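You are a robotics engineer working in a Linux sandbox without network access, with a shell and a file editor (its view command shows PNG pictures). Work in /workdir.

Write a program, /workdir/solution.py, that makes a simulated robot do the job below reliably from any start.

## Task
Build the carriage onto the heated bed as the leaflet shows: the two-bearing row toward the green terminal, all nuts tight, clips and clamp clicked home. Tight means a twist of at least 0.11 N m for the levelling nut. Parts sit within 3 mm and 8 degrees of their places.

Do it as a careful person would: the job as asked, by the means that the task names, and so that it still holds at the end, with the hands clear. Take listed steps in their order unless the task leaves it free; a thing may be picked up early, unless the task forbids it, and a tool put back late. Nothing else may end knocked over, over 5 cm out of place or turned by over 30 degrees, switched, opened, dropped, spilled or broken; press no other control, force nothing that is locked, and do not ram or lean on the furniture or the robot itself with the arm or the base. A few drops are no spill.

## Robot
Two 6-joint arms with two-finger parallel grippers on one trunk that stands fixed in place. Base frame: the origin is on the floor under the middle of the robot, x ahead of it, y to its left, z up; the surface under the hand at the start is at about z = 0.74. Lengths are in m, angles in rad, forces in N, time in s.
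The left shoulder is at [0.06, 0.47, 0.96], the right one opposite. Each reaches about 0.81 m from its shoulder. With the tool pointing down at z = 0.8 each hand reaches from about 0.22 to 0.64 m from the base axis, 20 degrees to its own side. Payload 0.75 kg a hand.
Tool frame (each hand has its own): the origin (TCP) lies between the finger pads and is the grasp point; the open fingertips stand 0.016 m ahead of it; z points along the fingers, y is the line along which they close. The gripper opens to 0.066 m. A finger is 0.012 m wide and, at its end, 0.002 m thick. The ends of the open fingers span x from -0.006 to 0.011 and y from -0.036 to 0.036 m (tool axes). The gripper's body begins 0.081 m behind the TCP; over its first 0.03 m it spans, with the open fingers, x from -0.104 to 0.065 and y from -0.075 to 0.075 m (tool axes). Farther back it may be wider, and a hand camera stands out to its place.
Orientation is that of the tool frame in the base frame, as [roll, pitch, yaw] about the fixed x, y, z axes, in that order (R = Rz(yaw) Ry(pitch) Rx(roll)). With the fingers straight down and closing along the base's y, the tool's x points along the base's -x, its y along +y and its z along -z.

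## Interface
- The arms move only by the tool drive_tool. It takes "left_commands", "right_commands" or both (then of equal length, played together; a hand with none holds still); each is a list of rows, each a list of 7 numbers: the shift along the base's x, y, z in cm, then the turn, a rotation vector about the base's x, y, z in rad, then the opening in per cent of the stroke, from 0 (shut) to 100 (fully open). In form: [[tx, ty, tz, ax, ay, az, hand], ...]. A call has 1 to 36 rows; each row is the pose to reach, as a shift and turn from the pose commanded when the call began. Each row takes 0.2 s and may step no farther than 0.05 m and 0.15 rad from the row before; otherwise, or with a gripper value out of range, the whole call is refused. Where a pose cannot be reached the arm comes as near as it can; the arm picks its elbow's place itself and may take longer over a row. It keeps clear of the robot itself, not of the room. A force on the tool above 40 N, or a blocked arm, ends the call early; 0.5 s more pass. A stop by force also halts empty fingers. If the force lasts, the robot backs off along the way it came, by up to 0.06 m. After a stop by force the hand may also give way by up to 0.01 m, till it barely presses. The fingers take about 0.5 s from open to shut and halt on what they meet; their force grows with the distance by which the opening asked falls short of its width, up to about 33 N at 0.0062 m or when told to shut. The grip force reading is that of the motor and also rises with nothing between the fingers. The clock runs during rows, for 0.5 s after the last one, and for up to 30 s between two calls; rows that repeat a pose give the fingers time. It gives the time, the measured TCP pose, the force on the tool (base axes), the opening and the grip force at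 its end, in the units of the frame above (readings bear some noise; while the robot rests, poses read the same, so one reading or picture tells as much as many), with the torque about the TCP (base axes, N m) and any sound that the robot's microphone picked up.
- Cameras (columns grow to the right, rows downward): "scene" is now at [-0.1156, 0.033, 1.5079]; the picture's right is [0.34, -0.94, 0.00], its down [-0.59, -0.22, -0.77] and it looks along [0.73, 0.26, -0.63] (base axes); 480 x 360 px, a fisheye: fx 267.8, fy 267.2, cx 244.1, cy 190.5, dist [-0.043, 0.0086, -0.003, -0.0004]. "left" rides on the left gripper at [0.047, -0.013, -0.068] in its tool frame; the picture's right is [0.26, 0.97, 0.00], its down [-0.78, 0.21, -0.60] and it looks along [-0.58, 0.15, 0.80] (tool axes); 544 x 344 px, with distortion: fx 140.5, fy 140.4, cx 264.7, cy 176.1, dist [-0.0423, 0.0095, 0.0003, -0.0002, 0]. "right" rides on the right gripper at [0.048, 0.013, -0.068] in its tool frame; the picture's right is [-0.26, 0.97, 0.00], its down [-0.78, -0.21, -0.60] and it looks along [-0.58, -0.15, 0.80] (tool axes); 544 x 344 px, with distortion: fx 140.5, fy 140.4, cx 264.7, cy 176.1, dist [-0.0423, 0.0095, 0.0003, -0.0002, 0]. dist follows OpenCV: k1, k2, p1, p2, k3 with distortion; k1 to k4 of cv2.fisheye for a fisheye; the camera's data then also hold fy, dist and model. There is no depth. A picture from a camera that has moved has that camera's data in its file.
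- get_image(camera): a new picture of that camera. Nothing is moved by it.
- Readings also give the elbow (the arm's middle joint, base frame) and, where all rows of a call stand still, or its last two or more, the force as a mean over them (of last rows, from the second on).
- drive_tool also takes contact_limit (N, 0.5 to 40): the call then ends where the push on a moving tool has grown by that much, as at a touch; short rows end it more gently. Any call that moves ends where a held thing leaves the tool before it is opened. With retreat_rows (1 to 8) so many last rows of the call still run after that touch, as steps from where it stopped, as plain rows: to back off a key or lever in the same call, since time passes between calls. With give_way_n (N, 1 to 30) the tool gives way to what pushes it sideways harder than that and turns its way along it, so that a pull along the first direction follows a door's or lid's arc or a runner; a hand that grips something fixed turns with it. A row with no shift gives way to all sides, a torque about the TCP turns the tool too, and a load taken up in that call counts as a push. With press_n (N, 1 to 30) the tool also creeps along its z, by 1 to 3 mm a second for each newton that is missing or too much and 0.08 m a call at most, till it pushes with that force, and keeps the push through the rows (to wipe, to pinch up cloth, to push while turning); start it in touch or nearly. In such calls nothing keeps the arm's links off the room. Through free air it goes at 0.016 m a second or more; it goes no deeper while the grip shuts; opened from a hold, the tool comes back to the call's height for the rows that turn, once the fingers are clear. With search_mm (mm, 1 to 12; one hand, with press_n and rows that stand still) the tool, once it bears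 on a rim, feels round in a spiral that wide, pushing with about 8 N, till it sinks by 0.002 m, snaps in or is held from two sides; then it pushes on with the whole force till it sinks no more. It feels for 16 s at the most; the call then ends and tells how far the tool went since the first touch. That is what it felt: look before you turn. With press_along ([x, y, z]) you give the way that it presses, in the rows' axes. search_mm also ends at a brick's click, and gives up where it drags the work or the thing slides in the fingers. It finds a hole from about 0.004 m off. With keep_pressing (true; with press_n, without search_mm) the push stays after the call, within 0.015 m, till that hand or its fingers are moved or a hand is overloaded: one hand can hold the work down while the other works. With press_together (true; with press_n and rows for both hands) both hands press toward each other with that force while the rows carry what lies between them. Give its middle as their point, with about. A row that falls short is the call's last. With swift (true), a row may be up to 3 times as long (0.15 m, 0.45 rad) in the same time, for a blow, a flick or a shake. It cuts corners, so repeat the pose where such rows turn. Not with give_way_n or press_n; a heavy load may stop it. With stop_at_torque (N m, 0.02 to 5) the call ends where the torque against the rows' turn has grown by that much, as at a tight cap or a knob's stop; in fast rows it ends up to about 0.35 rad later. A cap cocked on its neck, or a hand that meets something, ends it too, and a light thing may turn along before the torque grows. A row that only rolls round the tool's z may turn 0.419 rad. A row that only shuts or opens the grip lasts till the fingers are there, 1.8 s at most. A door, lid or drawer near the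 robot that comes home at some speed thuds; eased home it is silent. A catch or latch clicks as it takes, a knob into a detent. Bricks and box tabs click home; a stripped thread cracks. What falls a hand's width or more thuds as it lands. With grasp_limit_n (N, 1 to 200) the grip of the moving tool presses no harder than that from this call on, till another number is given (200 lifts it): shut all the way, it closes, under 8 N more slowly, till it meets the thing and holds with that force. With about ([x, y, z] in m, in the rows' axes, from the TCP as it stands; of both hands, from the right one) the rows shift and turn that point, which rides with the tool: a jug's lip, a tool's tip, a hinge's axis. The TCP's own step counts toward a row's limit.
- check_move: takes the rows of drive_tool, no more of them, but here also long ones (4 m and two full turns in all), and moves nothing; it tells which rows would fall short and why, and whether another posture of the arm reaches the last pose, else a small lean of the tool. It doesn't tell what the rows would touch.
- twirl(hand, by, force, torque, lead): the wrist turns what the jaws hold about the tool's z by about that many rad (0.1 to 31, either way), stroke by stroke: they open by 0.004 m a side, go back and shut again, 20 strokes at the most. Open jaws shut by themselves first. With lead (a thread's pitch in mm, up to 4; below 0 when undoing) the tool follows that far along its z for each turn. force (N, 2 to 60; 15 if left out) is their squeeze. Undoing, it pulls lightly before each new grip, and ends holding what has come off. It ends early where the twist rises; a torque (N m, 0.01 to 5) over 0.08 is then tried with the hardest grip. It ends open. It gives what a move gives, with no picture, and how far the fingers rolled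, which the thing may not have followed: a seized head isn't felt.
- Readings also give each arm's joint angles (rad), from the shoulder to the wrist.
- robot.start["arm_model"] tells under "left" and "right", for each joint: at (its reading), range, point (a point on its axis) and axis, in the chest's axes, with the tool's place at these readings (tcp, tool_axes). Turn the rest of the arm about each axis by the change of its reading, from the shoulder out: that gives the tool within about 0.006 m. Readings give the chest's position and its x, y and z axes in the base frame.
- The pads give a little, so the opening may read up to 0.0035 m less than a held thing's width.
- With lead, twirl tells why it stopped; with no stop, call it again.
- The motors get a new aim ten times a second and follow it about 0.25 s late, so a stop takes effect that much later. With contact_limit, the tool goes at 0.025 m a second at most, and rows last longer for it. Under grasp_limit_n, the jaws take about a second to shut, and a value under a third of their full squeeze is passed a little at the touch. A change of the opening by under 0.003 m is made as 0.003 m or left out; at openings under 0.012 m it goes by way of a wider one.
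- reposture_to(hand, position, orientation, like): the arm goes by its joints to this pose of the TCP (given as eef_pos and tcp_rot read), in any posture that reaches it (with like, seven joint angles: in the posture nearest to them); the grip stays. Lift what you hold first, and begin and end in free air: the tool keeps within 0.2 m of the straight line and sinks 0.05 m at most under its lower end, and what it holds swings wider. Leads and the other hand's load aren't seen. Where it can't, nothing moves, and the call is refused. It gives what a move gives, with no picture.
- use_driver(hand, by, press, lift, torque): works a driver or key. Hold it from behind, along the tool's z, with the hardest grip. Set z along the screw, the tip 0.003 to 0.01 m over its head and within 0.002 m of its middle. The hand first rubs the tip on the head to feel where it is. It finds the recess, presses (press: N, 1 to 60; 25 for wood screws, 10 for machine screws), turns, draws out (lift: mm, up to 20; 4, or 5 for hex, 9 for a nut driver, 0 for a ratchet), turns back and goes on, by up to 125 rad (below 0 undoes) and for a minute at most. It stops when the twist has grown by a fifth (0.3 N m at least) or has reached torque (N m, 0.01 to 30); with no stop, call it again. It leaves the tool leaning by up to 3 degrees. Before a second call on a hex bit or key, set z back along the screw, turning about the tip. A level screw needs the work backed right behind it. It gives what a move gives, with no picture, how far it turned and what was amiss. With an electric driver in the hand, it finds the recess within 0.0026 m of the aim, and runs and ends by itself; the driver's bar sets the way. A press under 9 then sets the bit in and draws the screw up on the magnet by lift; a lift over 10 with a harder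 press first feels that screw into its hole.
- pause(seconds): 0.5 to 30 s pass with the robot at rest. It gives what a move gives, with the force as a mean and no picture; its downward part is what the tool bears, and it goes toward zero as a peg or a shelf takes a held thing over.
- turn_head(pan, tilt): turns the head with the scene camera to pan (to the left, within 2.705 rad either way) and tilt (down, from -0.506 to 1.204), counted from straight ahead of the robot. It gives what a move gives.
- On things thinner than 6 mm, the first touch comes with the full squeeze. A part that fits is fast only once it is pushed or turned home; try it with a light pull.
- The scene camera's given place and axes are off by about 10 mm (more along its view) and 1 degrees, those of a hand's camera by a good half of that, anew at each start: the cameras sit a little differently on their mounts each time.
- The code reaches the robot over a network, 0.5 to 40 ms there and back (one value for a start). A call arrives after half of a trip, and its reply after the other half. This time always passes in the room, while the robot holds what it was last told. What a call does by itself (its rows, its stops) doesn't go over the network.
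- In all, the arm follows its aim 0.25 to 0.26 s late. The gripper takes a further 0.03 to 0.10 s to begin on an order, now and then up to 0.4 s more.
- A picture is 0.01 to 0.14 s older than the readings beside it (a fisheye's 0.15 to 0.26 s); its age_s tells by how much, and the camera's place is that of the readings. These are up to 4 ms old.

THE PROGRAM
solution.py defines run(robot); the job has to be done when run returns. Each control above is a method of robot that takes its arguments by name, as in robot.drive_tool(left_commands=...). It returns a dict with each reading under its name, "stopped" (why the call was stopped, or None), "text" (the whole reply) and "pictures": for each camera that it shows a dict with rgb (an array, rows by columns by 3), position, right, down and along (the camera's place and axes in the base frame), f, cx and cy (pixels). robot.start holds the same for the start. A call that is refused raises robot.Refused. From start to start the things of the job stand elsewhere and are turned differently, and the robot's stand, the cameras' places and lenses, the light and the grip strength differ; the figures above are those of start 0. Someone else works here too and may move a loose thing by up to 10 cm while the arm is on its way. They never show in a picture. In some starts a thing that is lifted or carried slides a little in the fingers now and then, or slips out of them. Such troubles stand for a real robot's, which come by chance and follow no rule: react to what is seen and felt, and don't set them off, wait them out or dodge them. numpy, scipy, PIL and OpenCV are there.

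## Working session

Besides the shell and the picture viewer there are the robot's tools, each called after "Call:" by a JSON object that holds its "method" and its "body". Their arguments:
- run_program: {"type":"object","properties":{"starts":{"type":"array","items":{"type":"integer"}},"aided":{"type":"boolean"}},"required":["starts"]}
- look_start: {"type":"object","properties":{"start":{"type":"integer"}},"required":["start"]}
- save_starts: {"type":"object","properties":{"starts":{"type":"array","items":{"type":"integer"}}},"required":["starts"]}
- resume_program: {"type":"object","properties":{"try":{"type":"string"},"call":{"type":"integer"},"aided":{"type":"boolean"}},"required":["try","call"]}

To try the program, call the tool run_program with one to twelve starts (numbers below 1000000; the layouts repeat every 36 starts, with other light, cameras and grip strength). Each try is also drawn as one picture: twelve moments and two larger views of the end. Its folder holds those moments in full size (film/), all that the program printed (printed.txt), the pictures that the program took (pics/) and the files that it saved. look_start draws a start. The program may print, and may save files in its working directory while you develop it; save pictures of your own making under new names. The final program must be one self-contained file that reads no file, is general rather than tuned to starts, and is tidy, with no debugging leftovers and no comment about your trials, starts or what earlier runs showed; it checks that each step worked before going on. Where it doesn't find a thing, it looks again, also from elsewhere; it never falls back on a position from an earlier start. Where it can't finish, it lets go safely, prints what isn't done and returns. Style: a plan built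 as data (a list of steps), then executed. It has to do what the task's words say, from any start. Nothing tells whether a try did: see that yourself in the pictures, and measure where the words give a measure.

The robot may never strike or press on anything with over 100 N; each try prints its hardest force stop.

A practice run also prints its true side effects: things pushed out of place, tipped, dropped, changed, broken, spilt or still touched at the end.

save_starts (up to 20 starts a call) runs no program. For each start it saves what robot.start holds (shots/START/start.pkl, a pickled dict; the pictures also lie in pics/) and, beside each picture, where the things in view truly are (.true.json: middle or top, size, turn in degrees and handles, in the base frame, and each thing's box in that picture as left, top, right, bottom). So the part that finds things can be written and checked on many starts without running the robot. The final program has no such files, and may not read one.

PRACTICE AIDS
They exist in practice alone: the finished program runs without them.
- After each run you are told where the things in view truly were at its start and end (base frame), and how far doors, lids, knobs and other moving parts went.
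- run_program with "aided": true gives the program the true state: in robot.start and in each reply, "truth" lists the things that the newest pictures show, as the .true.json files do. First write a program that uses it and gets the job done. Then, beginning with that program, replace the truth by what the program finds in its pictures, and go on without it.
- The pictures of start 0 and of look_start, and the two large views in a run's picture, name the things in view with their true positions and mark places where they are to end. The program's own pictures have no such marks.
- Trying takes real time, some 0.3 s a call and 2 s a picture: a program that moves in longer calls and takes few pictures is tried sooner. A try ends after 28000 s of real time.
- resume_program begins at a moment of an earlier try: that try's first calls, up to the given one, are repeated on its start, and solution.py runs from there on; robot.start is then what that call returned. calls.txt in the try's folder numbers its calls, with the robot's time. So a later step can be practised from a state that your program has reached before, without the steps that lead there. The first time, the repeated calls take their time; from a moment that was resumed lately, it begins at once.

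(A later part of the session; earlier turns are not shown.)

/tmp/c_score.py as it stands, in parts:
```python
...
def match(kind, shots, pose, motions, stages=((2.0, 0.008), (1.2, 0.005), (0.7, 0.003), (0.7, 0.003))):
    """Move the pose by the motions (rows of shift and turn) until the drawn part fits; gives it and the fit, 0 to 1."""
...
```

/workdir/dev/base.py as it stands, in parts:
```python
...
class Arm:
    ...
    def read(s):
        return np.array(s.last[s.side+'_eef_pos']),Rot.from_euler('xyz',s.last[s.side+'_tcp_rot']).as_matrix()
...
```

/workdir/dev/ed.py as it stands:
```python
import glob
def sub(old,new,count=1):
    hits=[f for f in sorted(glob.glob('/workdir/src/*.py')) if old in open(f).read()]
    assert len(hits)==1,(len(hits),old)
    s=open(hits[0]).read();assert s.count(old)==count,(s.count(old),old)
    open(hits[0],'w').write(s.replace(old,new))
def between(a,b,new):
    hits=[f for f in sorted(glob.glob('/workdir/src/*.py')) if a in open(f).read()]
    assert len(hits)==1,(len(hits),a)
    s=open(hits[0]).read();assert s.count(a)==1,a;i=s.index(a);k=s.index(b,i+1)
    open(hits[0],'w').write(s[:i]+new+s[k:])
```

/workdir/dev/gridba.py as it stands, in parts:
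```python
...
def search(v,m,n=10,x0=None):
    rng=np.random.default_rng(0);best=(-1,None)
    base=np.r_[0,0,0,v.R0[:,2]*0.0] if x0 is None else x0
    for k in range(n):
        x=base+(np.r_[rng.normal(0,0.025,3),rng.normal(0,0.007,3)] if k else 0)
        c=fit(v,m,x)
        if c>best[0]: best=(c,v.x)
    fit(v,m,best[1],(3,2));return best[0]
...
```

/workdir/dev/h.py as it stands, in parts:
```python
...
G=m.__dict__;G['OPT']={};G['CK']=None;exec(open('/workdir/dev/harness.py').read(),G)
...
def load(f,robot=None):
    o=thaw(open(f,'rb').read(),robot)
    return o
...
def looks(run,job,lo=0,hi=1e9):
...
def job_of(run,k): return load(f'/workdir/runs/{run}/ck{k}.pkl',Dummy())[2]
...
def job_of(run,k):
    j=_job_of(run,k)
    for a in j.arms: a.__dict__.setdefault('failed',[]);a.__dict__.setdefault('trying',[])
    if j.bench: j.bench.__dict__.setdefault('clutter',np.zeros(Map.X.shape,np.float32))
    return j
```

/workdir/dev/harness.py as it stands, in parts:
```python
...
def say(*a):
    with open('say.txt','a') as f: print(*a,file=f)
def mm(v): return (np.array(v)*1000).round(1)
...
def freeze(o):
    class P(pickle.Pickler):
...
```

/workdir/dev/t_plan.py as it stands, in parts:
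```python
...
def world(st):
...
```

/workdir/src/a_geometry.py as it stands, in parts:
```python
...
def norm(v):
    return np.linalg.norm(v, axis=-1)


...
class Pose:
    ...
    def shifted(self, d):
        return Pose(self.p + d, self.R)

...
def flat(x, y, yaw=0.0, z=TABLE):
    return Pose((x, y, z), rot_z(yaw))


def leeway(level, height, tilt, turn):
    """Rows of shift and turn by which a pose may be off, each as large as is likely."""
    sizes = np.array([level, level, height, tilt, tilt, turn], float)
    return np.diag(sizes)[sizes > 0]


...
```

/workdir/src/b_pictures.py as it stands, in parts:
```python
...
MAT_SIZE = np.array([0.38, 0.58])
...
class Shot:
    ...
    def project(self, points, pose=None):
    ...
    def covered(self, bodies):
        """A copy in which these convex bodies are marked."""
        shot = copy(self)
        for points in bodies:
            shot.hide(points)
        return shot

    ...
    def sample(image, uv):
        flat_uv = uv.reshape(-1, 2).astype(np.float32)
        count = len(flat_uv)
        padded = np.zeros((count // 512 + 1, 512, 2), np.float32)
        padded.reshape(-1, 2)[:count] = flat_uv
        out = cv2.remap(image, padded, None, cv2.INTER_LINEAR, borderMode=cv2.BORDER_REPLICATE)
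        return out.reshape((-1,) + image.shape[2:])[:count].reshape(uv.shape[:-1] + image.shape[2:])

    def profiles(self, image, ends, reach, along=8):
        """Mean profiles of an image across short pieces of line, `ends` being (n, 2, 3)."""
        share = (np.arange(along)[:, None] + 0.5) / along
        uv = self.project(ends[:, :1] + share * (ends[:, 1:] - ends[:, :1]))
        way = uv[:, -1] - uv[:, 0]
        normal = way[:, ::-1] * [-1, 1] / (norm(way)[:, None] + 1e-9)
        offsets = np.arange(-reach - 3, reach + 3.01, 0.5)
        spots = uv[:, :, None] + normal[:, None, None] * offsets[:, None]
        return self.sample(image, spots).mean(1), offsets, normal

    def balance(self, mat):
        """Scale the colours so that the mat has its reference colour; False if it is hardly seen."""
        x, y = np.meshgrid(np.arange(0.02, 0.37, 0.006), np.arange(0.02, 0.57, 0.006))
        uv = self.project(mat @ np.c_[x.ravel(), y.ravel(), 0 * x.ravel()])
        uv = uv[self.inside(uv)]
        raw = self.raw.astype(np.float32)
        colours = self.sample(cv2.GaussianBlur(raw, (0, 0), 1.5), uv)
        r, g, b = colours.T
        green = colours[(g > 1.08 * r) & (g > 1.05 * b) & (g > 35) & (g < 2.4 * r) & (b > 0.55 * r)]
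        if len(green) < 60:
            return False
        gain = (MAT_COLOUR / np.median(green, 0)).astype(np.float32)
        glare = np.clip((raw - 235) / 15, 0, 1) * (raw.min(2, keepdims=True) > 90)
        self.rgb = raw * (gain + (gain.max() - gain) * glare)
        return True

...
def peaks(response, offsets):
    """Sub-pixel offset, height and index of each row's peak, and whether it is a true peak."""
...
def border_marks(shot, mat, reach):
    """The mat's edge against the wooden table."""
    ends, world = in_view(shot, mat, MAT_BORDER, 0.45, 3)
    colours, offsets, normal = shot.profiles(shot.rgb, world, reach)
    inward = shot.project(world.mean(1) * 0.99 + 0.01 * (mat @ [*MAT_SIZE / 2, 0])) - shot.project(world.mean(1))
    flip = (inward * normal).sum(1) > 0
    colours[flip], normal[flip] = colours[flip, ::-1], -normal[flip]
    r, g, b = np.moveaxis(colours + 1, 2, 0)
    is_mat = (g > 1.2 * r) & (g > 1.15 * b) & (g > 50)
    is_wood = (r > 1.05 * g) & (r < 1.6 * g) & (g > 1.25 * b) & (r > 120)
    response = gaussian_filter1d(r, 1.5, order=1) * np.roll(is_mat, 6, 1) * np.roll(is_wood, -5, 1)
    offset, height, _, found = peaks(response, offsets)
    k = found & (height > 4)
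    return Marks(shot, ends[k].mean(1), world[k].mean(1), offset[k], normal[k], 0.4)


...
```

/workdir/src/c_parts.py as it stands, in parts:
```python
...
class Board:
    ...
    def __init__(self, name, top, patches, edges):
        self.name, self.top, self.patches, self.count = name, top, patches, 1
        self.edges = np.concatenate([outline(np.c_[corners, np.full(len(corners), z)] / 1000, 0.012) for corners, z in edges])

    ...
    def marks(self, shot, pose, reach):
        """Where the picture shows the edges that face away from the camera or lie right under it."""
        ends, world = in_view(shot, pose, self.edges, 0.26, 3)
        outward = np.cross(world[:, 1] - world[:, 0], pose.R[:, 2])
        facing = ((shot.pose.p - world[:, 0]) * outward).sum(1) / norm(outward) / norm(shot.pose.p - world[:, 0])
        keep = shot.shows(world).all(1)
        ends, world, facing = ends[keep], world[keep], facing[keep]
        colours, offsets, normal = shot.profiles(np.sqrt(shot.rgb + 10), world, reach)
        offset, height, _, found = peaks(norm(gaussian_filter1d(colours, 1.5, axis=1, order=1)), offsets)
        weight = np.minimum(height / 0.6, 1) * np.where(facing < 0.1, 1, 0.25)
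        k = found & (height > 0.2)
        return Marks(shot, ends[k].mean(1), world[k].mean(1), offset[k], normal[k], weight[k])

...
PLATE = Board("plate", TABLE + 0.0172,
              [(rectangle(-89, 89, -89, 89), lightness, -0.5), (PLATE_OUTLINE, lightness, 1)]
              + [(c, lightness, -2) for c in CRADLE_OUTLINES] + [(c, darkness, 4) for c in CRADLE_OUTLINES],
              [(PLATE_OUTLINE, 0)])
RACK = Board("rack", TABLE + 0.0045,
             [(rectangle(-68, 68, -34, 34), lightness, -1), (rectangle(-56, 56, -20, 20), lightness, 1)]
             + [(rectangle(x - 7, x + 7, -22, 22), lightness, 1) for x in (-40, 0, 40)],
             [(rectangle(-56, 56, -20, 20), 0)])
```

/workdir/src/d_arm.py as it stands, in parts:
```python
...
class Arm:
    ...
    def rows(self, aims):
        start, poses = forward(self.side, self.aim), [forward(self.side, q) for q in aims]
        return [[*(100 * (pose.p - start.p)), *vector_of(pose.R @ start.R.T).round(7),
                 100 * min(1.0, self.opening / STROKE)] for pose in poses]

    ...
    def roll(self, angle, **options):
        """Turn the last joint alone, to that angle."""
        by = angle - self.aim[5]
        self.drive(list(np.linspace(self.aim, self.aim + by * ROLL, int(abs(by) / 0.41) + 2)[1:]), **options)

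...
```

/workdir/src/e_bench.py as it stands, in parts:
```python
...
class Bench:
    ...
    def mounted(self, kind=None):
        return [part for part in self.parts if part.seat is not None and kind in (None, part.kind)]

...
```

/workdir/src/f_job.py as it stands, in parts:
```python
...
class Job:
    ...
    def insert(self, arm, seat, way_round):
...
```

```bash
cd /workdir; dev/lg 045_start16 535 700 130 | head -60; echo; dev/lg 045_start22 675 880 130
```

```text
[538] take bearing right [367.6 -222.8 752.] 0.08 leans 0.0 -0.2
 [541] hover 0.92 [-0.7 0.1 0.] T[3 1 0]t90
 rack 0.83 [6.9 -4. 0.] T[-5 5 0]t90
 [542] down r miss [1.3 -0.5 -0.1] 0.2 F [-0.6 -1.1 2.5] w 0.0602
 [549] base plate 1.2 [24. 19.] 0.98 [-0.8 1.4 0.] -1.07 T[3 0 5]
 [550] hold bearing 0.62 [-1.4 4. 1.] w 0.0441 T[-4 -3 -2]t90
 [553] tap [0. 0.] h 9.0 xy [3.1 1.9] F 4.3 G[-5 4 9] t89 y-5
 [554] tap [-1.5 -1.] h 9.1 xy [1.1 0.8] F 5.7 G[-8 3 9] t90 y-6
 [555] tap [-2.3 -1.2] h 9.1 xy [0.1 0.2] F 5.9 G[-9 3 10] t90 y-7
 [556] tap [-2.8 -2.1] h 8.6 xy [-1.3 0.3] F 7.3 G[-10 3 9] t90 y-7
 [557] tap [-1.9 -2.7] h 8.2 xy [0.3 -2.1] F 6.8 G[-9 0 10] t90 y15
 [558] tap [-2.4 -2.1] h 8.3 xy [-0.7 -0.9] F 7.0 G[-10 2 10] t90 y9
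 [559] tap [-0.7 -2.1] h 8.1 xy [0.9 -0.6] F 6.5 G[-8 2 10] t90 y9
 [560] tap [-2.3 0.3] h 8.1 xy [-0.5 1.9] F 6.2 G[-10 5 10] t90 y14
 [565] base plate 1.2 [24. 19.] 0.88 [0.1 -0. 0.] 0.02 T[3 1 5]
 [566] hold bearing 0.65 [0.4 2.5 -0.2] w 0.0441 T[-6 0 1]t91
 [569] tap [0.1 -1.8] h 7.7 xy [1.3 -1.8] F 8.4 G[-8 1 9] t90 y169
 [570] tap [-3.8 -2.] h 7.1 xy [-3. -0.9] F 9.2 G[-13 2 9] t90 y165
 [571] tap [0.3 -1.2] h 7.5 xy [2.1 1.2] F 6.9 G[-7 4 9] t90 y167
 [572] tap [-3.3 -0.1] h 4.8 xy [-6. 2.6] F 5.8 G[-15 5 7] t90 y172
 [573] tap [-3. -0.2] h 7.0 xy [-2.7 1.2] F 8.8 G[-12 4 9] t90 y168
 [574] tap [-2.9 -3.] h 7.2 xy [-2.6 -1.] F 6.4 G[-12 2 9] t90 y164
 [575] tap [0.8 -1.9] h 7.2 xy [3. 0.2] F 6.4 G[-6 3 9] t90 y163
 [576] tap [-0.5 0.5] h 7.7 xy [0.3 2.6] F 6.7 G[-9 5 10] t90 y169
 [581] base plate 1.2 [22. 20.] 0.93 [0.2 0.2 0.] -0.03 T[3 1 5]
 [582] hold bearing 0.66 [0.4 2.3 0.5] w 0.0441 T[-6 0 1]t90
 [585] tap [-2.5 -3.6] h 7.5 xy [-0.6 -2.5] F 6.2 G[-10 0 10] t90 y166
 [586] tap [-1.7 -0.7] h 7.6 xy [0.1 0.2] F 5.9 G[-9 3 10] t90 y165
 [587] tap [-2.5 -0.3] h 7.5 xy [-0.2 -0.3] F 5.6 G[-9 3 10] t90 y166
 [588] tap [-2.6 -0.2] h 7.1 xy [-2.6 1.1] F 6.5 G[-12 4 9] t90 y171
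 [589] tap [0.7 -2.2] h 7.1 xy [3.1 -1.9] F 5.3 G[-6 1 9] t90 y168
 [590] tap [0.6 -1.8] h 6.6 xy [3.7 -1.1] F 3.3 G[-5 2 9] t90 y164
 [591] tap [0.6 -1.7] h 6.1 xy [4.3 -0.9] F 3.7 G[-5 2 8] t90 y160
 [592] tap [0.5 -1.7] h 6.1 xy [4.4 -1.3] F 2.5 G[-4 1 8] t90 y162
TROUBLE [592] lay in bearing 1: a bearing did not go onto its seat
 [601] set down r miss [-0.8 0.5 0.1] 0.5 F [1.6 0.7 2.7] w 0.0441
[673] take bearing right [436. -262.1 752.] 0.1 leans -0.2 -0.2
 [676] hover 0.9 [0.4 -0.7 0.] T[3 1 0]t90
 rack 0.67 [0.5 -0.5 0.] T[2 1 0]t90
 [677] down r miss [0.2 -0. -0.7] 0.7 F [1.8 1.1 3.2] w 0.0598
 [681] base plate 0 [10. 17.] 1.0 [0. 0.3 0.] -0.19 T[3 1 5]
 [682] hold bearing 0.88 [0.4 0. -0.] w 0.0441 T[2 1 1]t90
 [685] tap [0. 0.] h 4.6 xy [0.8 2.3] F 3.5 G[1 3 6] t89 y75
 [686] tap [-0.4 -1.1] h 2.0 xy [0.2 0.4] F 0.9 G[0 2 3] t90 y97
 [689] seated bearing 0.84 [0.1 0.8 0.] G[0 2 1] t90 y170
== 16 lay in bearing 2 call 689 t 1098 real 1786
[689] take bearing right [366.8 -223. 752.] 0.14 leans 0.0 0.0
 [692] hover 0.93 [0.4 -0.2 0.] T[3 0 0]t90
 rack 0.89 [8.8 -4.5 0.] T[-6 4 0]t90
 [693] down r miss [0. 0.6 0.2] 0.4 F [1. -0.3 3.1] w 0.0602
 [697] base plate 0 [9. 14.] 0.96 [0.7 -0.3 0.] 0.35 T[2 1 5]
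 [698] hold bearing 0.9 [-0.2 0.7 1.2] w 0.0441 T[11 -2 -1]t89

 [675] base plate 1.2 [23. 19.] 0.88 [2.2 -2. 0.] -0.38 T[-2 2 5]
 [676] hold bearing 0.91 [0.8 -0.5 1.7] w 0.0441 T[-3 2 -1]t89
 [679] tap [0. 0.] h 0.9 xy [0.6 0.2] F -1.1 G[-1 1 2] t90 y-5
 [682] seated bearing 0.82 [-0.8 0.4 0.] G[-1 1 1] t90 y-7
== 16 lay in bearing 2 call 682 t 1088 real 1732
[682] take bearing right [340.6 -235.5 752.] 0.07 leans 0.0 -0.2
 [685] hover 0.92 [-0.6 -0.2 0.] T[0 2 0]t90
 rack 0.89 [8.6 -0.5 0.] T[-9 2 0]t90
 [686] down r miss [-0.3 -0.2 -1.6] 0.1 F [0.8 0.1 3.] w 0.06
 [690] base plate 0 [10. 17.] 1.0 [-0.2 -0.2 0.] 0.07 T[-1 2 5]
 [691] hold bearing 0.44 [-0.1 2. -2.2] w 0.0441 T[-10 1 1]t90
 [694] tap [0. 0.] h 7.2 xy [5.1 1.5] F 5.3 G[-5 3 9] t90 y172
 [695] tap [-1.5 -0.7] h 7.9 xy [-0.4 2.4] F 7.2 G[-11 4 9] t90 y172
 [696] tap [-1.4 -1.5] h 7.5 xy [0.7 0.9] F 7.4 G[-10 3 10] t90 y173
 [697] tap [-2. -2.1] h 6.0 xy [-2.7 -0.] F 5.5 G[-14 2 9] t90 y175
 [698] tap [-1.5 -2.2] h 5.4 xy [1.4 -1.] F 5.7 G[-10 0 10] t90 y174
 [699] tap [-1.8 -2.1] h 5.1 xy [-0.6 -0.3] F 7.1 G[-12 1 9] t90 y174
 [700] tap [-2.2 -0.9] h 3.4 xy [-4.1 1.2] F 1.4 G[-15 3 8] t90 y174
 [701] tap [-1.7 -1.] h 4.7 xy [-1. 0.5] F 6.5 G[-12 2 9] t90 y175
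 [703] base plate 0 [10. 17.] 1.0 [0.3 0.2 0.] -0.03 T[-2 2 5]
 [704] hold bearing 0.54 [-1. 0.2 -0.7] w 0.0441 T[-11 2 5]t91
 [707] tap [-0.9 -3.3] h 4.9 xy [-0.7 -1.7] F 5.5 G[-12 0 9] t90 y175
 [708] tap [-0.1 -1.7] h 5.1 xy [0.1 -0.9] F 6.6 G[-11 1 10] t90 y175
 [709] tap [0.8 -1.2] h 5.1 xy [0.1 0.5] F 5.0 G[-11 2 10] t90 y175
 [710] tap [1.3 -1.2] h 5.2 xy [1.7 0.1] F 4.7 G[-9 2 10] t90 y175
 [711] tap [-2.2 -0.] h 2.4 xy [-5.3 3.] F 2.3 G[-16 5 7] t90 y175
 ! 713 None thud False
 [714] seated bearing 0.66 [-1.2 -1.3 0.] G[55 -36 1] t90 y-7
== 17 lay in bearing 3 call 714 t 1133 real 1803
[714] take bearing right [381.2 -236.2 752.] 0.49 leans 0.0 -0.59
 [717] hover 0.89 [-0.7 -0.6 0.] T[-1 2 0]t90
 rack 0.96 [-1.3 -0.7 0.] T[-1 2 0]t90
 [718] down r miss [-0.3 0.5 0.4] 0.4 F [0.6 -0.1 1.6] w 0.06
 [727] base plate 2.4 [26. 17.] 0.78 [0. -0.6 0.] 0.01 T[-2 2 5]
 [728] hold bearing 0.92 [-0.3 1.2 -3.1] w 0.0441 T[-1 0 3]t89
 [731] tap [0. 0.] h 5.1 xy [1.9 3.1] F 0.5 G[1 4 6] t89 y-5
 [732] tap [-1. -1.5] h 8.5 xy [1.4 3.6] F -1.0 G[1 5 9] t89 y-5
 [733] tap [-1.4 -2.] h 4.4 xy [0.9 0.2] F 0.4 G[0 1 5] t89 y-5
 [734] tap [-2.5 -2.] h 5.0 xy [-1.8 -0.2] F 0.0 G[-2 1 6] t89 y-6
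 [735] tap [-1.9 -2.4] h 3.8 xy [-0.6 0.2] F -0.2 G[-1 1 5] t90 y-6
 [736] tap [-1.4 -3.3] h 4.1 xy [-0.2 -1.] F 0.1 G[-1 0 5] t89 y-6
 [737] tap [-1.4 -0.5] h 4.5 xy [0.5 0.9] F 1.6 G[0 2 5] t89 y-6
 [738] tap [-0.3 -3.2] h 4.0 xy [1.4 -0.9] F 0.7 G[1 0 5] t89 y-6
 [745] base plate 2.4 [26. 14.] 0.75 [0.7 0.2 0.] 0.02 T[-2 2 5]
 [746] hold bearing 0.9 [1. -0.5 -1.1] w 0.0441 T[-3 2 1]t90
 [749] tap [-2.3 -0.5] h 4.3 xy [-0. 0.3] F 2.8 G[0 1 5] t90 y-7
 [750] tap [-2.4 -0.3] h 5.3 xy [-1. 1.1] F 0.0 G[-1 2 6] t90 y-6
 [751] tap [-1.6 -3.9] h 3.7 xy [-0.9 -1.7] F 1.4 G[-1 -1 5] t89 y-6
 [752] tap [-1.5 0.1] h 5.3 xy [0.2 3.] F 1.6 G[0 4 6] t89 y-6
 [753] tap [0.5 -1.2] h 4.2 xy [1.3 -0.] F 1.9 G[1 1 5] t90 y-7
 [754] tap [-0.6 -3.9] h 3.5 xy [0.4 -1.9] F 0.8 G[0 -1 4] t90 y-6
 [755] tap [0.6 -0.7] h 5.8 xy [3. 3.] F 0.5 G[3 4 7] t89 y-5
 [756] tap [0.5 -0.8] h 5.2 xy [1.8 1.9] F 2.0 G[2 3 6] t90 y-6
 [763] base plate 2.4 [26. 16.] 0.74 [-0.2 -0. 0.] -0.27 T[-2 2 5]
 [764] hold bearing 0.92 [-0.6 0.9 -0.3] w 0.0441 T[-1 1 0]t90
 [767] tap [-2.3 -0.] h 5.0 xy [-1.2 2.6] F 2.1 G[-1 4 6] t89 y-6
 [768] tap [-3.8 -1.3] h 5.1 xy [-2.5 2.] F 2.1 G[-2 3 6] t89 y-6
 [769] tap [1. -1.7] h 5.3 xy [2.1 2.7] F 1.8 G[2 4 6] t89 y-6
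 [770] tap [-3.4 -3.4] h 4.8 xy [-2.5 0.] F 1.4 G[-2 1 6] t90 y-6
 [771] tap [1. -1.8] h 6.8 xy [2.4 3.3] F 1.1 G[2 4 8] t89 y-5
 [772] tap [1. -1.8] h 5.3 xy [2.3 1.4] F 3.3 G[2 2 6] t90 y-6
 [773] tap [-3.4 -3.9] h 3.8 xy [-1.8 -1.7] F 1.3 G[-2 -1 5] t90 y-6
 [774] tap [-1.4 -0.7] h 5.3 xy [-0.9 2.3] F 1.3 G[-1 3 6] t89 y-6
TROUBLE [774] lay in bearing 3: a bearing did not go onto its seat
 [783] set down r miss [-0.6 -0.3 -0.7] 0.3 F [1.6 0.4 1.8] w 0.0441
[855] take bearing right [379.7 -236.3 752.] 0.07 leans 0.0 -0.2
 [858] hover 0.92 [-0.4 0. 0.] T[0 1 0]t90
 rack 0.92 [-0.4 -0.6 0.] T[0 2 0]t90
 [859] down r miss [1.4 -0.2 -0.1] 0.2 F [-1.7 -2. 2.8] w 0.06
 [863] base plate 0 [10. 17.] 1.0 [-0.6 0.2 0.] 0.04 T[-2 2 5]
 [864] hold bearing 0.94 [1.2 0.3 -0.7] w 0.0441 T[-2 1 1]t90
 [867] tap [0. 0.] h 1.2 xy [0.1 -0.5] F -0.1 G[0 0 3] t90 y-6
 [870] seated bearing 0.84 [-0.6 -0.2 0.] G[-1 0 1] t90 y-7
[872] take bearing left [282.2 324.1 747.5] 1.3 leans -0.2 -0.2
 [875] hover 0.99 [-4.7 2.6 0.] T[68 -303 29]t90
 [876] down l miss [0.5 -0.2 -2.] 0.2 F [-0.4 -0.9 2.7] w 0.0597
 [877] down l miss [1.1 -1.7 0.5] 0.3 F [-1.6 0.1 3.3] w 0.0597
 [878] down l miss [-2.3 -0.4 -0.4] 0.4 F [0.2 -1. 3.2] w 0.0597
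 [879] bad grip l miss [-2. -1.3 0.3] 0.3 F [0.7 -0.3 0.7] w 0.0
TROUBLE [879] lay in bearing 3: the grip on a bearing failed
```

```bash
cd /workdir; for r in runs/04[45]_start*; do echo -n "${r#runs/}: "; grep -A4 "take bearing" $r/say.txt | grep "hover\|rack" | sed 's/.*hover/H/; s/ *rack/R/; s/  */ /g; s/\[ /[/g; s/ 0\. *\]/]/; s/t[0-9]*$//; s/ 0\]$/]/' | tr '\n' ' ' | cut -c1-330; echo; done
```

```text
044_start1: H 0.89 [-1.2 -0.5] T[2 4] R 0.83 [-0.5 -0.3] T[1 4] H 0.94 [0.5 0.7] T[2 3 1] H 0.93 [-0.3 -0.1] T[0 3] R 0.79 [0.5 -0.1] T[0 3] H 0.97 [0.7 -0.5] T[3 3 1] H 0.87 [0.4 -1.4] T[-3 3] R 0.89 [-3.7 -1.7] T[1 4] H 0.96 [0.5 -0.5] T[5 1 1] 

044_start13: H 0.94 [1.9 -0.1] T[1 4] R 0.81 [-1.5 0.4] T[4 3] H 0.94 [-2. -0.4] T[5 2] R 0.75 [-1.4 -0.4] T[4 2] H 0.88 [-1.5 -0.8] T[3 3] R 0.96 [-2.9 -0.5] T[4 3] 

044_start2: H 0.95 [-0.4 -0.1] T[-2 0] R 0.79 [-0.5 0.] T[-2 0] H 0.86 [0.5 -0.8] T[-3 1] R 0.83 [0. -0.4] T[-2 1] H 0.91 [0.9 -0.9] T[-4 1] R 1.0 [-1. 0.2] T[-2 0] 

044_start3: H 0.83 [-0.2 0.] T[-1 3] R 0.75 [-0.6 -0.] T[-1 3] H 0.92 [-2. -0.3] T[0 2] R 0.75 [0.1 -0.6] T[-2 2] H 0.9 [2.1 -0.9] T[-4 3] R 0.9 [-1.3 -0.6] T[-1 2] 

044_start5: H 0.88 [-0.5 0.1] T[-6 -4] R 0.83 [-1.1 -0.2] T[-5 -3] H 0.95 [-1.2 -0.4] T[-5 -3] R 0.83 [0.4 -0.3] T[-7 -3] H 0.93 [1.5 0.3] T[-9 -5] R 1.0 [-2.1 -0.5] T[-5 -4] 

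044_start7: 
044_start8: H 0.91 [2.1 1.2] T[-7 -5] R 0.89 [-0.9 -0.3] T[-4 -4] H 0.84 [-1.4 -0.3] T[-3 -3] R 0.88 [-1.2 -0.2] T[-4 -3] H 0.87 [-1. 0.] T[-3 -3] R 0.92 [-0.5 -0.2] T[-4 -3] H 0.91 [-0.7 0.7] T[-3 -3] R 0.88 [-0. 0.5] T[-4 -3] H 0.9 [-1.1 -0.4] T[-4 -2] R 0.88 [-0.2 0.2] T[-5 -3] H 0.91 [0.3 0.3] T[-3 -3] R 0.88 [0.3 0.4] T[-3 -3] H 0.91 [

044_start9: 
045_start10: H 0.91 [-0.8 -0.6] T[5 2] R 0.62 [0.1 -0.4] T[4 2] H 0.88 [0.6 -0.5] T[1 2] R 0.9 [-2.7 -0.5] T[4 2] H 0.76 [-1.4 -0.6] T[4 2] R 0.92 [-2. -0.5] T[4 2] 

045_start12: H 0.9 [-0.9 -0.2] T[5 1] R 0.89 [-0.3 -0.2] T[4 1] H 0.76 [-0.4 -0.7] T[4 1] R 0.92 [-1.2 -0.5] T[4 1] H 0.92 [-0.4 -0.2] T[4 1] R 0.88 [0.3 -0.1] T[4 1] 

045_start14: H 0.89 [1.6 -0.2] T[-3 -2] R 0.89 [-1.9 -0.4] T[0 -2] H 0.94 [-2.2 -0.3] T[0 -2] R 0.88 [-1.6 -0.4] T[0 -2] H 0.89 [-0.7 -0.7] T[-1 -2] R 0.96 [-1.7 -0.9] T[0 -1] 

045_start15: 
045_start16: H 0.92 [-0.7 0.1] T[3 1] R 0.83 [6.9 -4.] T[-5 5] H 0.9 [0.4 -0.7] T[3 1] R 0.67 [0.5 -0.5] T[2 1] H 0.93 [0.4 -0.2] T[3 0] R 0.89 [8.8 -4.5] T[-6 4] H 0.9 [-0.3 0.1] T[2 1] R 0.96 [-0. 0.2] T[2 1] 

045_start17: H 0.91 [1.8 -0.2] T[-2 1] R 0.88 [-1.7 -0.5] T[1 1] H 0.88 [-1.1 -0.1] T[2 0] R 0.88 [-0.3 -0.1] T[1 0] H 0.93 [-0.8 -0.5] T[2 0] R 0.88 [-0.1 -0.6] T[1 0] 

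045_start18: 
045_start19: H 0.91 [-1. 0.6] T[5 0] R 0.94 [8.5 -1.9] T[-5 3] H 0.89 [-0.5 0.3] T[3 1] R 0.67 [-0.5 0.2] T[3 1] H 0.92 [-0.9 0.2] T[5 0] R 0.94 [8.7 -2.2] T[-5 3] H 0.9 [0.4 -0.2] T[3 1] R 0.89 [7.7 -1.5] T[-5 2] H 0.92 [-0.4 -0.1] T[5 0] R 0.94 [9. -3.6] T[-5 4] H 0.92 [1. -0.1] T[2 1] R 0.83 [1.4 -0.5] T[2 1] H 0.91 [0. 0.3] T[5 1] R 0.88

045_start2: H 0.94 [-0.4 0.] T[-2 0] R 0.79 [-0.5 0.1] T[-2 0] H 0.93 [0.7 -1.2] T[-5 2] R 0.81 [-1.7 0.3] T[-2 1] H 0.88 [-0. -1.1] T[-4 2] R 0.92 [-1. -0.4] T[-3 1] 

045_start21: H 0.86 [1.8 0.4] T[-5 -2] R 0.89 [-1.2 -0.2] T[-2 -1] H 0.9 [-0.8 -0.3] T[-1 -1] R 0.83 [0.1 -0.6] T[-2 -1] H 0.8 [-0.1 -0.3] T[-4 -1] R 0.92 [-1.5 -0.9] T[-3 -1] 

045_start22: H 0.92 [-0. -0.2] T[-2 1] R 0.71 [-0.7 -0.1] T[-2 1] H 0.92 [-0.6 -0.2] T[0 2] R 0.89 [8.6 -0.5] T[-9 2] H 0.89 [-0.7 -0.6] T[-1 2] R 0.96 [-1.3 -0.7] T[-1 2] H 0.92 [-0.4 0.] T[0 1] R 0.92 [-0.4 -0.6] T[0 2] H 0.99 [-4.7 2.6] T[68 -303 29] H 0.86 [-3.3 -4.4] T[66 -297 29] H 0.99 [-1.3 -0.] T[64 -303 29] H 0.98 [-2.7 1.5] T[66 -

045_start30: H 0.91 [1.5 -0.8] T[-4 8] R 0.89 [-0.4 0.3] T[-2 6] H 0.89 [-0.1 -0.4] T[-2 7] R 0.92 [-0.6 0.1] T[-1 6] H 0.9 [-0.8 -0.4] T[-2 6] R 1.0 [-0.5 -0.6] T[-2 6] 
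```

```bash
cd /workdir; cat > dev/t_v3.py <<'E'
import sys;sys.path.insert(0,'/workdir/dev')
from h import *
ims=[]
for a in sys.argv[1:]:
    run,ck,n=a.split(':');job=job_of(run,int(ck));n=int(n);s=looks(run,job,n,n)[n];b=job.bench
    rack,fit=RACK.fit([s],b.rack,leeway(0.003,0,0,0.03),(6,4,3,2));print(fit,mm(rack.p-b.rack.p),np.degrees(rack.yaw-b.rack.yaw))
    im=cv2.resize(s.rgb.clip(0,255).astype(np.uint8),None,fx=3,fy=3,interpolation=cv2.INTER_CUBIC)
    for P,c in((b.rack,(0,0,255)),(rack,(255,0,0))):
        for p in s.project(P@RACK.edges.reshape(-1,3)): cv2.circle(im,tuple(np.round((p+0.5)*3).astype(int)),2,c,-1)
    ims.append(im[:800,400:1250])
cv2.imwrite('/tmp/m.png',np.hstack(ims)[...,::-1])
E
python3 dev/t_v3.py 045_start16:15:541 045_start22:16:685
```

```text
0.8333333333333334 [ 7.4 -4.2  0. ] -0.15962182869229363
0.8888888888888888 [ 8.4 -0.4  0. ] 0.009446202667390213
```

View /tmp/m.png

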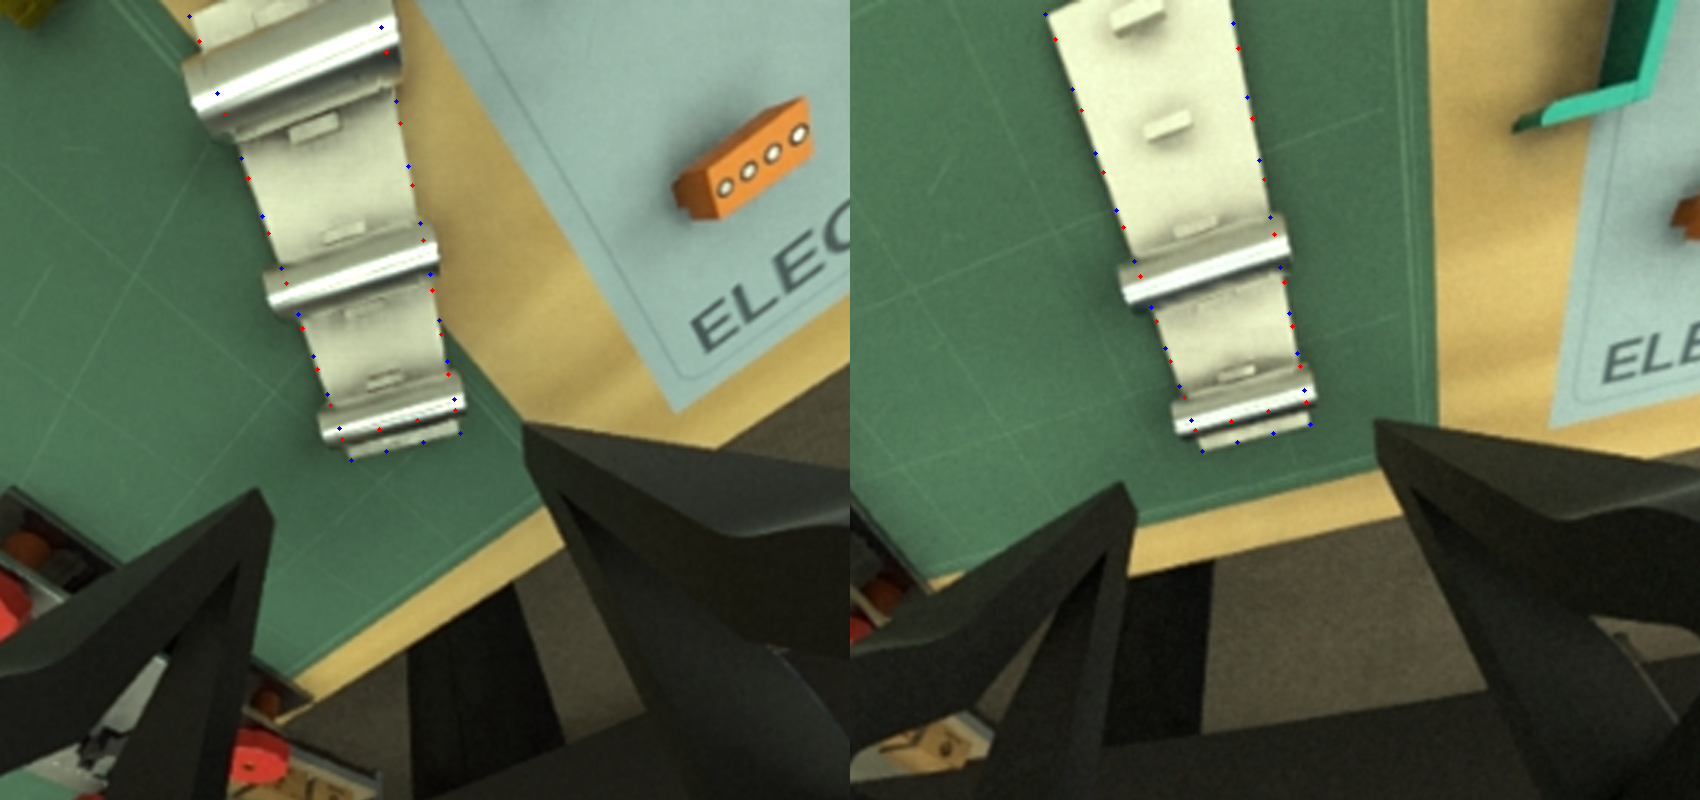

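```bash
cd /workdir; cat > dev/st2.py <<'E'
import re,glob,sys,numpy as np
kind=sys.argv[2];rows=[]
for f in sorted(glob.glob(f'/workdir/runs/{sys.argv[1]}_*/say.txt')):
    cur=None
    for l in open(f):
        if ' take ' in l:
            cur=None
            if l.split()[2]==kind: cur=dict(r=f.split('/')[3].replace('_start',':')+l.split()[0],lean=float(l.split()[-1]),arm=l.split()[3][0],t=[]);rows.append(cur)
        if cur and ' tap ' in l:
            m=re.search(r'h (\S+) .*F (\S+) G\[(.*?)\]',l)
            if m: cur['t'].append((float(m[1]),float(m[2]),*map(int,m[3].split())))
for r in sorted(rows,key=lambda r:abs(r['lean'])):
    if len(r['t'])>=int(sys.argv[3]): print(r['r'],r['arm'],r['lean'],len(r['t']),' '.join(f"h{t[0]:.0f}F{t[1]:.0f}({t[2]},{t[3]},{t[4]})" for t in r['t'][:4]+r['t'][4:][-1:]))
print([ (r['lean'],len(r['t'])) for r in rows if 0<len(r['t'])<int(sys.argv[3]) and abs(r['lean'])>0.3])
E
python3 dev/st2.py '04[45]' bearing 2; grep "stock rack" runs/045_start22/say.txt runs/045_start19/say.txt runs/044_start8/say.txt | cut -d: -f2 | tr '\n' ' '; grep "stock bear\|close bear" runs/045_start22/say.txt | head -5 | cut -c1-250
```

```text
045:16[689] r 0.0 8 h8F8(10,1,10) h8F8(10,0,10) h7F7(9,0,10) h6F8(9,-1,10) h1F2(2,1,5)
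045:19[871] r 0.0 24 h8F7(11,-1,9) h8F10(10,-1,10) h8F10(9,-1,10) h6F9(7,-2,9) h6F9(12,1,9)
044:1[727] l -0.2 3 h3F3(1,2,1) h3F2(1,2,1) h3F3(1,2,1)
044:13[815] r -0.2 2 h4F3(2,4,5) h2F1(1,3,3)
044:13[834] r -0.2 2 h4F1(-2,2,4) h2F-0(0,0,3)
044:2[651] r -0.2 3 h4F2(2,1,5) h5F4(0,2,6) h1F0(0,0,2)
044:8[708] r -0.2 2 h12F11(0,2,1) h12F10(-1,2,1)
044:8[808] r -0.2 3 h5F3(1,2,6) h3F1(-1,-1,4) h0F2(0,-2,1)
044:8[828] r -0.2 24 h14F12(0,2,1) h14F13(0,2,1) h13F13(0,2,1) h13F11(0,2,1) h10F11(0,1,1)
044:8[956] r 0.2 3 h13F11(0,1,1) h14F13(0,1,1) h12F10(0,1,1)
045:12[693] r -0.2 2 h5F6(-5,-1,6) h2F0(-1,1,3)
045:12[709] r -0.2 2 h5F4(2,-2,6) h2F2(-2,0,3)
045:14[581] r -0.2 2 h4F3(0,-1,4) h1F2(0,-1,2)
045:16[538] r -0.2 24 h9F4(-5,4,9) h9F6(-8,3,9) h9F6(-9,3,10) h9F7(-10,3,9) h6F2(-4,1,8)
045:16[673] r -0.2 2 h5F4(1,3,6) h2F1(0,2,3)
045:19[584] r -0.2 24 h8F6(-5,2,9) h8F6(-7,0,9) h7F7(-11,0,9) h7F6(-10,-2,10) h7F6(-9,-4,10)
045:22[682] r -0.2 13 h7F5(-5,3,9) h8F7(-11,4,9) h8F7(-10,3,10) h6F6(-14,2,9) h2F2(-16,5,7)
045:30[925] r -0.2 2 h3F4(1,1,4) h2F-0(0,1,3)
044:5[634] r -0.39 2 h5F4(-2,2,6) h1F0(-1,0,2)
045:16[711] r -0.39 2 h4F1(0,3,6) h-0F-0(-1,0,1)
045:19[734] r -0.39 24 h8F4(-3,0,6) h9F3(-3,-1,7) h10F3(-4,1,7) h11F4(-6,0,9) h9F7(-10,-1,10)
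045:19[1131] r 0.39 8 h5F4(9,0,10) h5F4(7,0,9) h4F6(12,-2,9) h5F5(8,-1,10) h3F2(3,1,7)
044:13[850] r -0.59 5 h5F3(-1,2,5) h5F1(1,2,5) h4F3(0,2,5) h5F-0(0,3,6) h2F-1(-2,0,3)
045:19[1000] r -0.59 10 h10F5(-2,3,6) h9F4(-2,-1,5) h9F4(-2,0,5) h9F4(-2,0,5) h9F4(-2,0,5)
045:22[714] r -0.59 24 h5F0(1,4,6) h8F-1(1,5,9) h4F0(0,1,5) h5F0(-2,1,6) h5F1(-1,3,6)
[(-0.39, 1), (-0.39, 1)]
stock rack [0.94, 0.88, 0.87] stock rack [0.94, 0.89, 0.86] stock rack [-0.96, 0.87, -0.04] stock rack [-1.0, -1.22, -0.26] stock rack [-1.03, -1.3, 0.07] stock rack [-1.32, -1.1, -0.34] stock rack [0.85, 0.9, 0.93] stock rack [0.88, 0.91, 0.9] stock rack [0.87, -0.87, 0.93] stock rack [0.87, -1.06, 0.89] stock rack [0.88, -1.11, 0.9] stock rack [-0.67, -1.09, -0.83] stock bearing 1 [(0.98, 282.2, 324.1, 'T[ 119 -336   29]t90'), (0.94, 678.8, 339.3, 'T[-278 -351   29]t90'), (0.92, 562.4, 314.9, 'T[-161 -327   29]t90'), (0.89, 476.2, 315.2, 'T[ -75 -327   29]t90'), (0.86, 324.1, 315.6, 'T[  77 -328   29]t90'), (0.
stock bearing 1 [(0.98, 281.9, 325.3, 'T[  63 -301   29]t90'), (0.96, 673.8, 339.3, 'T[-273 -351   29]t90'), (0.95, 723.3, -255.5, 'T[-322  244   29]t90'), (0.92, 580.4, 315.2, 'T[-179 -327   29]t90'), (0.87, 326.8, 315.6, 'T[  18 -292   29]t90'), (0
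stock bearing 1 [(0.98, 281.9, 327.0, 'T[  63 -303   29]t90'), (0.92, 563.7, 315.0, 'T[-219 -291   29]t90'), (0.92, 713.7, -256.9, 'T[-313  245   29]t90'), (0.83, 464.0, 315.2, 'T[-119 -291   29]t90'), (0.82, 496.6, 315.4, 'T[-152 -291   29]t90')]
stock bearing 1 [(0.97, 281.5, 315.4, 'T[  64 -291   29]t90'), (0.95, 679.2, 339.3, 'T[-278 -351   29]t90'), (0.92, 563.7, 315.1, 'T[-219 -291   29]t90'), (0.87, 327.0, 315.6, 'T[  18 -292   29]t90'), (0.85, 500.4, 315.3, 'T[-155 -291   29]t90'), (0.
```

```bash
cd /workdir; cat > dev/t_e.py <<'E'
"""board edge fits on recorded looks, from perturbed starts"""
import sys,re,glob;sys.path.insert(0,'/workdir/dev')
from h import *
import h
def cases(run):
    out=[];L=open(f'/workdir/runs/{run}/say.txt').read().splitlines();ck=0;n=0
    for l in L:
        m=re.match(r'== (\d+)',l)
        if m: ck=int(m[1])
        m=re.search(r'\[(\d+)\] hover',l)
        if m: n=int(m[1])
        m=re.search(r'\[(\d+)\] base (\w+) (\S+)',l)
        if m and float(m[3])==0: out.append((ck,int(m[1]),m[2]))
        if l.startswith('    rack'): out.append((ck,n,'rack'))
    return out
if sys.argv[1]=='make':
    D=[]
    for run in sys.argv[2:]:
        C=cases(run);job=job_of(run,1);S=looks(run,job);b=job.bench
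        for ck,n,name in C[::1]:
            if n not in S: continue
            s=S[n];j=job_of(run,ck);T=[t for t in s.truth or [] if t['name'].endswith(name)]
            if name=='rack': pose=j.bench.rack
            elif not T: continue
            else:
                last=j.bench.bed if name=='bed' else j.bench.plate.pose
                pose=flat(*T[0]['centre'][:2],np.radians(T[0]['yaw']),last.p[2])
                s=s.covered([p.body for p in j.bench.mounted() if p.pose.p[2]>last.p[2] and p.kind is not PLATE])
            s.rgb=s.rgb.astype(np.float16);s.raw=None;s.truth=None;D.append((run,n,name,s,pose))
    open('/tmp/edges.pkl','wb').write(freeze(D));print(len(D));sys.exit()
D=load('/tmp/edges.pkl');res={}
for run,n,name,s,pose in D:
    B=G[name.upper()];s.rgb=s.rgb.astype(np.float32)
    F=[B.fit([s],pose.shifted([dx,dy,0]),leeway(0.003,0,0,0.02),(6,4,3,2)) for dx,dy in((0,0),(.003,.003),(-.003,.003),(.003,-.003),(-.003,-.003))]
    P=np.array([f[0].p[:2] for f in F]);res.setdefault((name,run),[]).append((n,P-pose.p[:2],[f[1] for f in F]))
for name in('bed','plate','rack'):
    E=[];Sh=[];bad=[]
    for (k,run),v in res.items():
        if k!=name: continue
        med=np.median([x[1] for x in v],(0,1)) if name!='rack' else 0
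        for n,P,sh in v:
            e=norm(P-med)*1000;E.append(e);Sh.append(np.median(sh))
            if e.max()>4: bad.append(f'{run[9:]}:{n}:{(e>4).sum()}')
    E=np.array(E);print(name,len(E),'err pct',np.percentile(E,[50,75,90,97]).round(1),'>4mm',(E>4).mean().round(3),'share',np.percentile(Sh,[0,5,25,50]).round(2),*bad[:24])
E
python3 dev/t_e.py make 045_start{2,10,12,14,16,17,18,19,21,22,30} && time python3 dev/t_e.py run
```

```text
149
bed 60 err pct [0.7 1.6 7.8 9.5] >4mm 0.15 share [0.41 0.64 0.76 0.83] 2:197:2 10:157:2 10:161:1 10:263:2 12:200:3 12:318:3 14:192:1 14:234:1 16:114:1 16:118:1 16:223:1 17:152:1 17:266:2 19:138:2 19:203:1 21:142:2 22:176:1 22:216:2 30:250:3 30:254:3 30:302:2 30:322:3 30:362:3 30:477:2
plate 53 err pct [0.7 1.7 6.  9.3] >4mm 0.162 share [0.49 0.57 0.7  0.79] 2:599:2 10:312:2 10:366:3 10:532:1 10:629:2 12:374:2 12:561:2 16:248:1 16:287:2 16:681:1 16:697:1 19:307:1 19:330:2 19:421:2 19:727:3 21:492:1 21:772:1 22:244:2 22:266:2 22:863:2 30:558:2 30:702:2 30:953:4
rack 36 err pct [0.8 1.5 8.1 8.9] >4mm 0.178 share [0.62 0.67 0.84 0.89] 2:594:1 16:541:4 16:692:3 19:587:3 19:722:1 19:737:3 19:874:4 19:1003:3 19:1134:3 21:782:1 22:685:3 30:814:1 30:947:2
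real	0m7.425s
user	0m5.682s
sys	0m1.920s
```

```bash
cd /workdir; cat > /tmp/e.py <<'E'
import sys;sys.path.insert(0,'/workdir/dev')
from ed import *
between('    def profiles(self, image, ends, reach, along=8):','    def balance(self','''    def profiles(self, image, ends, reach, along=8):
        """Mean profiles of an image across short pieces of line, (n, 2, 3), from their left to their right."""
        share = (np.arange(along)[:, None] + 0.5) / along
        uv = self.project(ends[:, :1] + share * (ends[:, 1:] - ends[:, :1]))
        way = uv[:, -1] - uv[:, 0]
        normal = way[:, ::-1] * [-1, 1] / (norm(way)[:, None] + 1e-9)
        offsets = np.arange(-reach - 3, reach + 3.01, 0.5)
        spots = uv[:, :, None] + normal[:, None, None] * offsets[:, None]
        return self.sample(image, spots).mean(1), offsets, normal

''')
sub('''    inward = shot.project(world.mean(1) * 0.99 + 0.01 * (mat @ [*MAT_SIZE / 2, 0])) - shot.project(world.mean(1))
    flip = (inward * normal).sum(1) > 0
''','''    inward = shot.project(world.mean(1) * 0.99 + 0.01 * (mat @ [*MAT_SIZE / 2, 0])) - shot.project(world.mean(1))
    flip = (inward * normal).sum(1) > 0
    assert not flip.any()
''')
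sub('''        colours, offsets, normal = shot.profiles(np.sqrt(shot.rgb + 10), world, reach)
        offset, height, _, found = peaks(norm(gaussian_filter1d(colours, 1.5, axis=1, order=1)), offsets)
''','''        colours, offsets, normal = shot.profiles(shot.rgb, world, reach)
        own = self.colour(colours)
        response = norm(gaussian_filter1d(np.sqrt(colours + 10), 1.5, axis=1, order=1))
        offset, height, _, found = peaks(response * GATE(own, facing), offsets)
''')
sub('''        self.name, self.top, self.patches, self.count = name, top, patches, 1
''','''        self.name, self.top, self.patches, self.count, self.colour = name, top, patches, 1, patches[0][1]
''')
E
python3 /tmp/e.py; cat > /tmp/t.py <<'E'
import sys;sys.path.insert(0,'/workdir/dev')
from h import *
src=open('/workdir/dev/t_e.py').read();src=src[src.index("D=load('/tmp"):]
for name,g in [('none',lambda o,f:1),
  ('in>0.1',lambda o,f:np.roll(o,5,1)>0.1),
  ('in>0.3',lambda o,f:np.roll(o,5,1)>0.3),
  ('diff>0.2',lambda o,f:np.roll(o,5,1)-np.roll(o,-5,1)>0.2),
  ('soft',lambda o,f:np.clip((np.roll(o,5,1)-np.roll(o,-5,1))/0.3,0,1)),
  ('soft4',lambda o,f:np.clip((np.roll(o,4,1)-np.roll(o,-4,1))/0.3,0,1))]:
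    G['GATE']=g;print(name);exec(src.replace("*bad[:24]","*bad[:8]"))
E
python3 /tmp/t.py
```

```text
none
bed 60 err pct [0.7 1.6 8.1 9.5] >4mm 0.157 share [0.38 0.64 0.76 0.83] 2:197:2 10:157:2 10:161:1 10:263:2 12:200:3 12:318:3 14:192:1 14:234:1
plate 53 err pct [0.7 1.6 6.  9.3] >4mm 0.158 share [0.51 0.59 0.7  0.81] 2:599:2 10:312:2 10:366:3 10:532:1 10:629:2 12:374:2 12:561:2 16:287:2
rack 36 err pct [0.8 1.5 8.4 8.9] >4mm 0.178 share [0.62 0.62 0.83 0.89] 2:594:1 16:541:4 16:692:3 19:587:3 19:722:1 19:737:3 19:874:4 19:1003:3
in>0.1
bed 60 err pct [0.6 0.9 6.3 8.8] >4mm 0.13 share [0.   0.   0.61 0.7 ] 10:157:1 10:161:1 10:189:1 10:228:1 10:263:2 12:200:2 12:303:2 12:318:2
plate 53 err pct [0.7 1.1 6.2 8.6] >4mm 0.14 share [0.51 0.57 0.65 0.79] 2:599:2 10:312:2 10:366:1 10:532:2 10:629:2 12:374:2 12:505:1 12:561:2
rack 36 err pct [0.7 1.5 7.5 8.7] >4mm 0.15 share [0.62 0.62 0.83 0.89] 2:594:1 16:541:4 16:692:1 19:587:2 19:722:1 19:737:2 19:874:3 19:1003:2
in>0.3
bed 60 err pct [0.6 1.1 6.3 8.7] >4mm 0.147 share [0.   0.   0.59 0.69] 2:178:1 2:235:2 10:157:1 10:161:1 10:189:1 10:228:1 10:263:2 12:200:2
plate 53 err pct [0.7 1.1 6.2 8.6] >4mm 0.14 share [0.51 0.56 0.65 0.79] 2:599:2 10:312:2 10:366:1 10:532:2 10:629:2 12:374:2 12:505:2 12:561:2
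rack 36 err pct [0.7 1.5 6.  8.5] >4mm 0.128 share [0.62 0.62 0.83 0.89] 2:594:1 16:541:3 16:692:1 19:587:2 19:722:1 19:737:2 19:874:2 19:1003:2
diff>0.2
bed 60 err pct [0.6 0.8 5.8 7.6] >4mm 0.123 share [0.   0.   0.59 0.69] 2:178:1 10:157:1 10:189:1 10:228:1 10:263:2 12:200:2 12:303:2 12:318:2
plate 53 err pct [0.6 1.2 6.1 8.3] >4mm 0.143 share [0.39 0.44 0.6  0.78] 2:599:2 2:799:1 10:312:2 10:366:1 10:532:2 10:629:1 12:374:2 12:505:1
rack 36 err pct [0.7 1.5 4.2 8.6] >4mm 0.117 share [0.   0.58 0.75 0.83] 2:594:2 16:541:1 16:692:1 19:587:4 19:722:1 19:737:2 19:874:2 19:1003:2
soft
bed 60 err pct [0.6 0.8 5.7 7.6] >4mm 0.123 share [0.   0.   0.59 0.7 ] 2:178:1 10:157:1 10:189:1 10:228:1 10:263:2 12:200:2 12:303:2 12:318:2
plate 53 err pct [0.6 1.2 6.2 8.6] >4mm 0.143 share [0.39 0.47 0.61 0.78] 2:599:2 2:799:1 10:312:2 10:366:1 10:532:2 10:629:1 12:374:2 12:505:1
rack 36 err pct [0.7 1.5 4.2 8.6] >4mm 0.117 share [0.   0.58 0.77 0.83] 2:594:2 16:541:1 16:692:1 19:587:4 19:722:1 19:737:2 19:874:2 19:1003:2
soft4
bed 60 err pct [0.6 0.9 6.  8.4] >4mm 0.127 share [0.   0.   0.62 0.69] 10:157:2 10:189:1 10:228:1 10:263:2 12:200:2 12:303:2 12:318:2 14:174:3
plate 53 err pct [0.6 1.2 6.3 8.5] >4mm 0.147 share [0.38 0.47 0.61 0.78] 2:599:2 2:799:1 10:312:2 10:366:1 10:532:2 10:629:2 12:374:2 12:505:1
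rack 36 err pct [0.7 1.5 4.2 8.5] >4mm 0.128 share [0.   0.44 0.71 0.8 ] 2:594:3 16:541:1 16:692:1 19:587:4 19:722:1 19:737:2 19:874:2 19:1003:2
```

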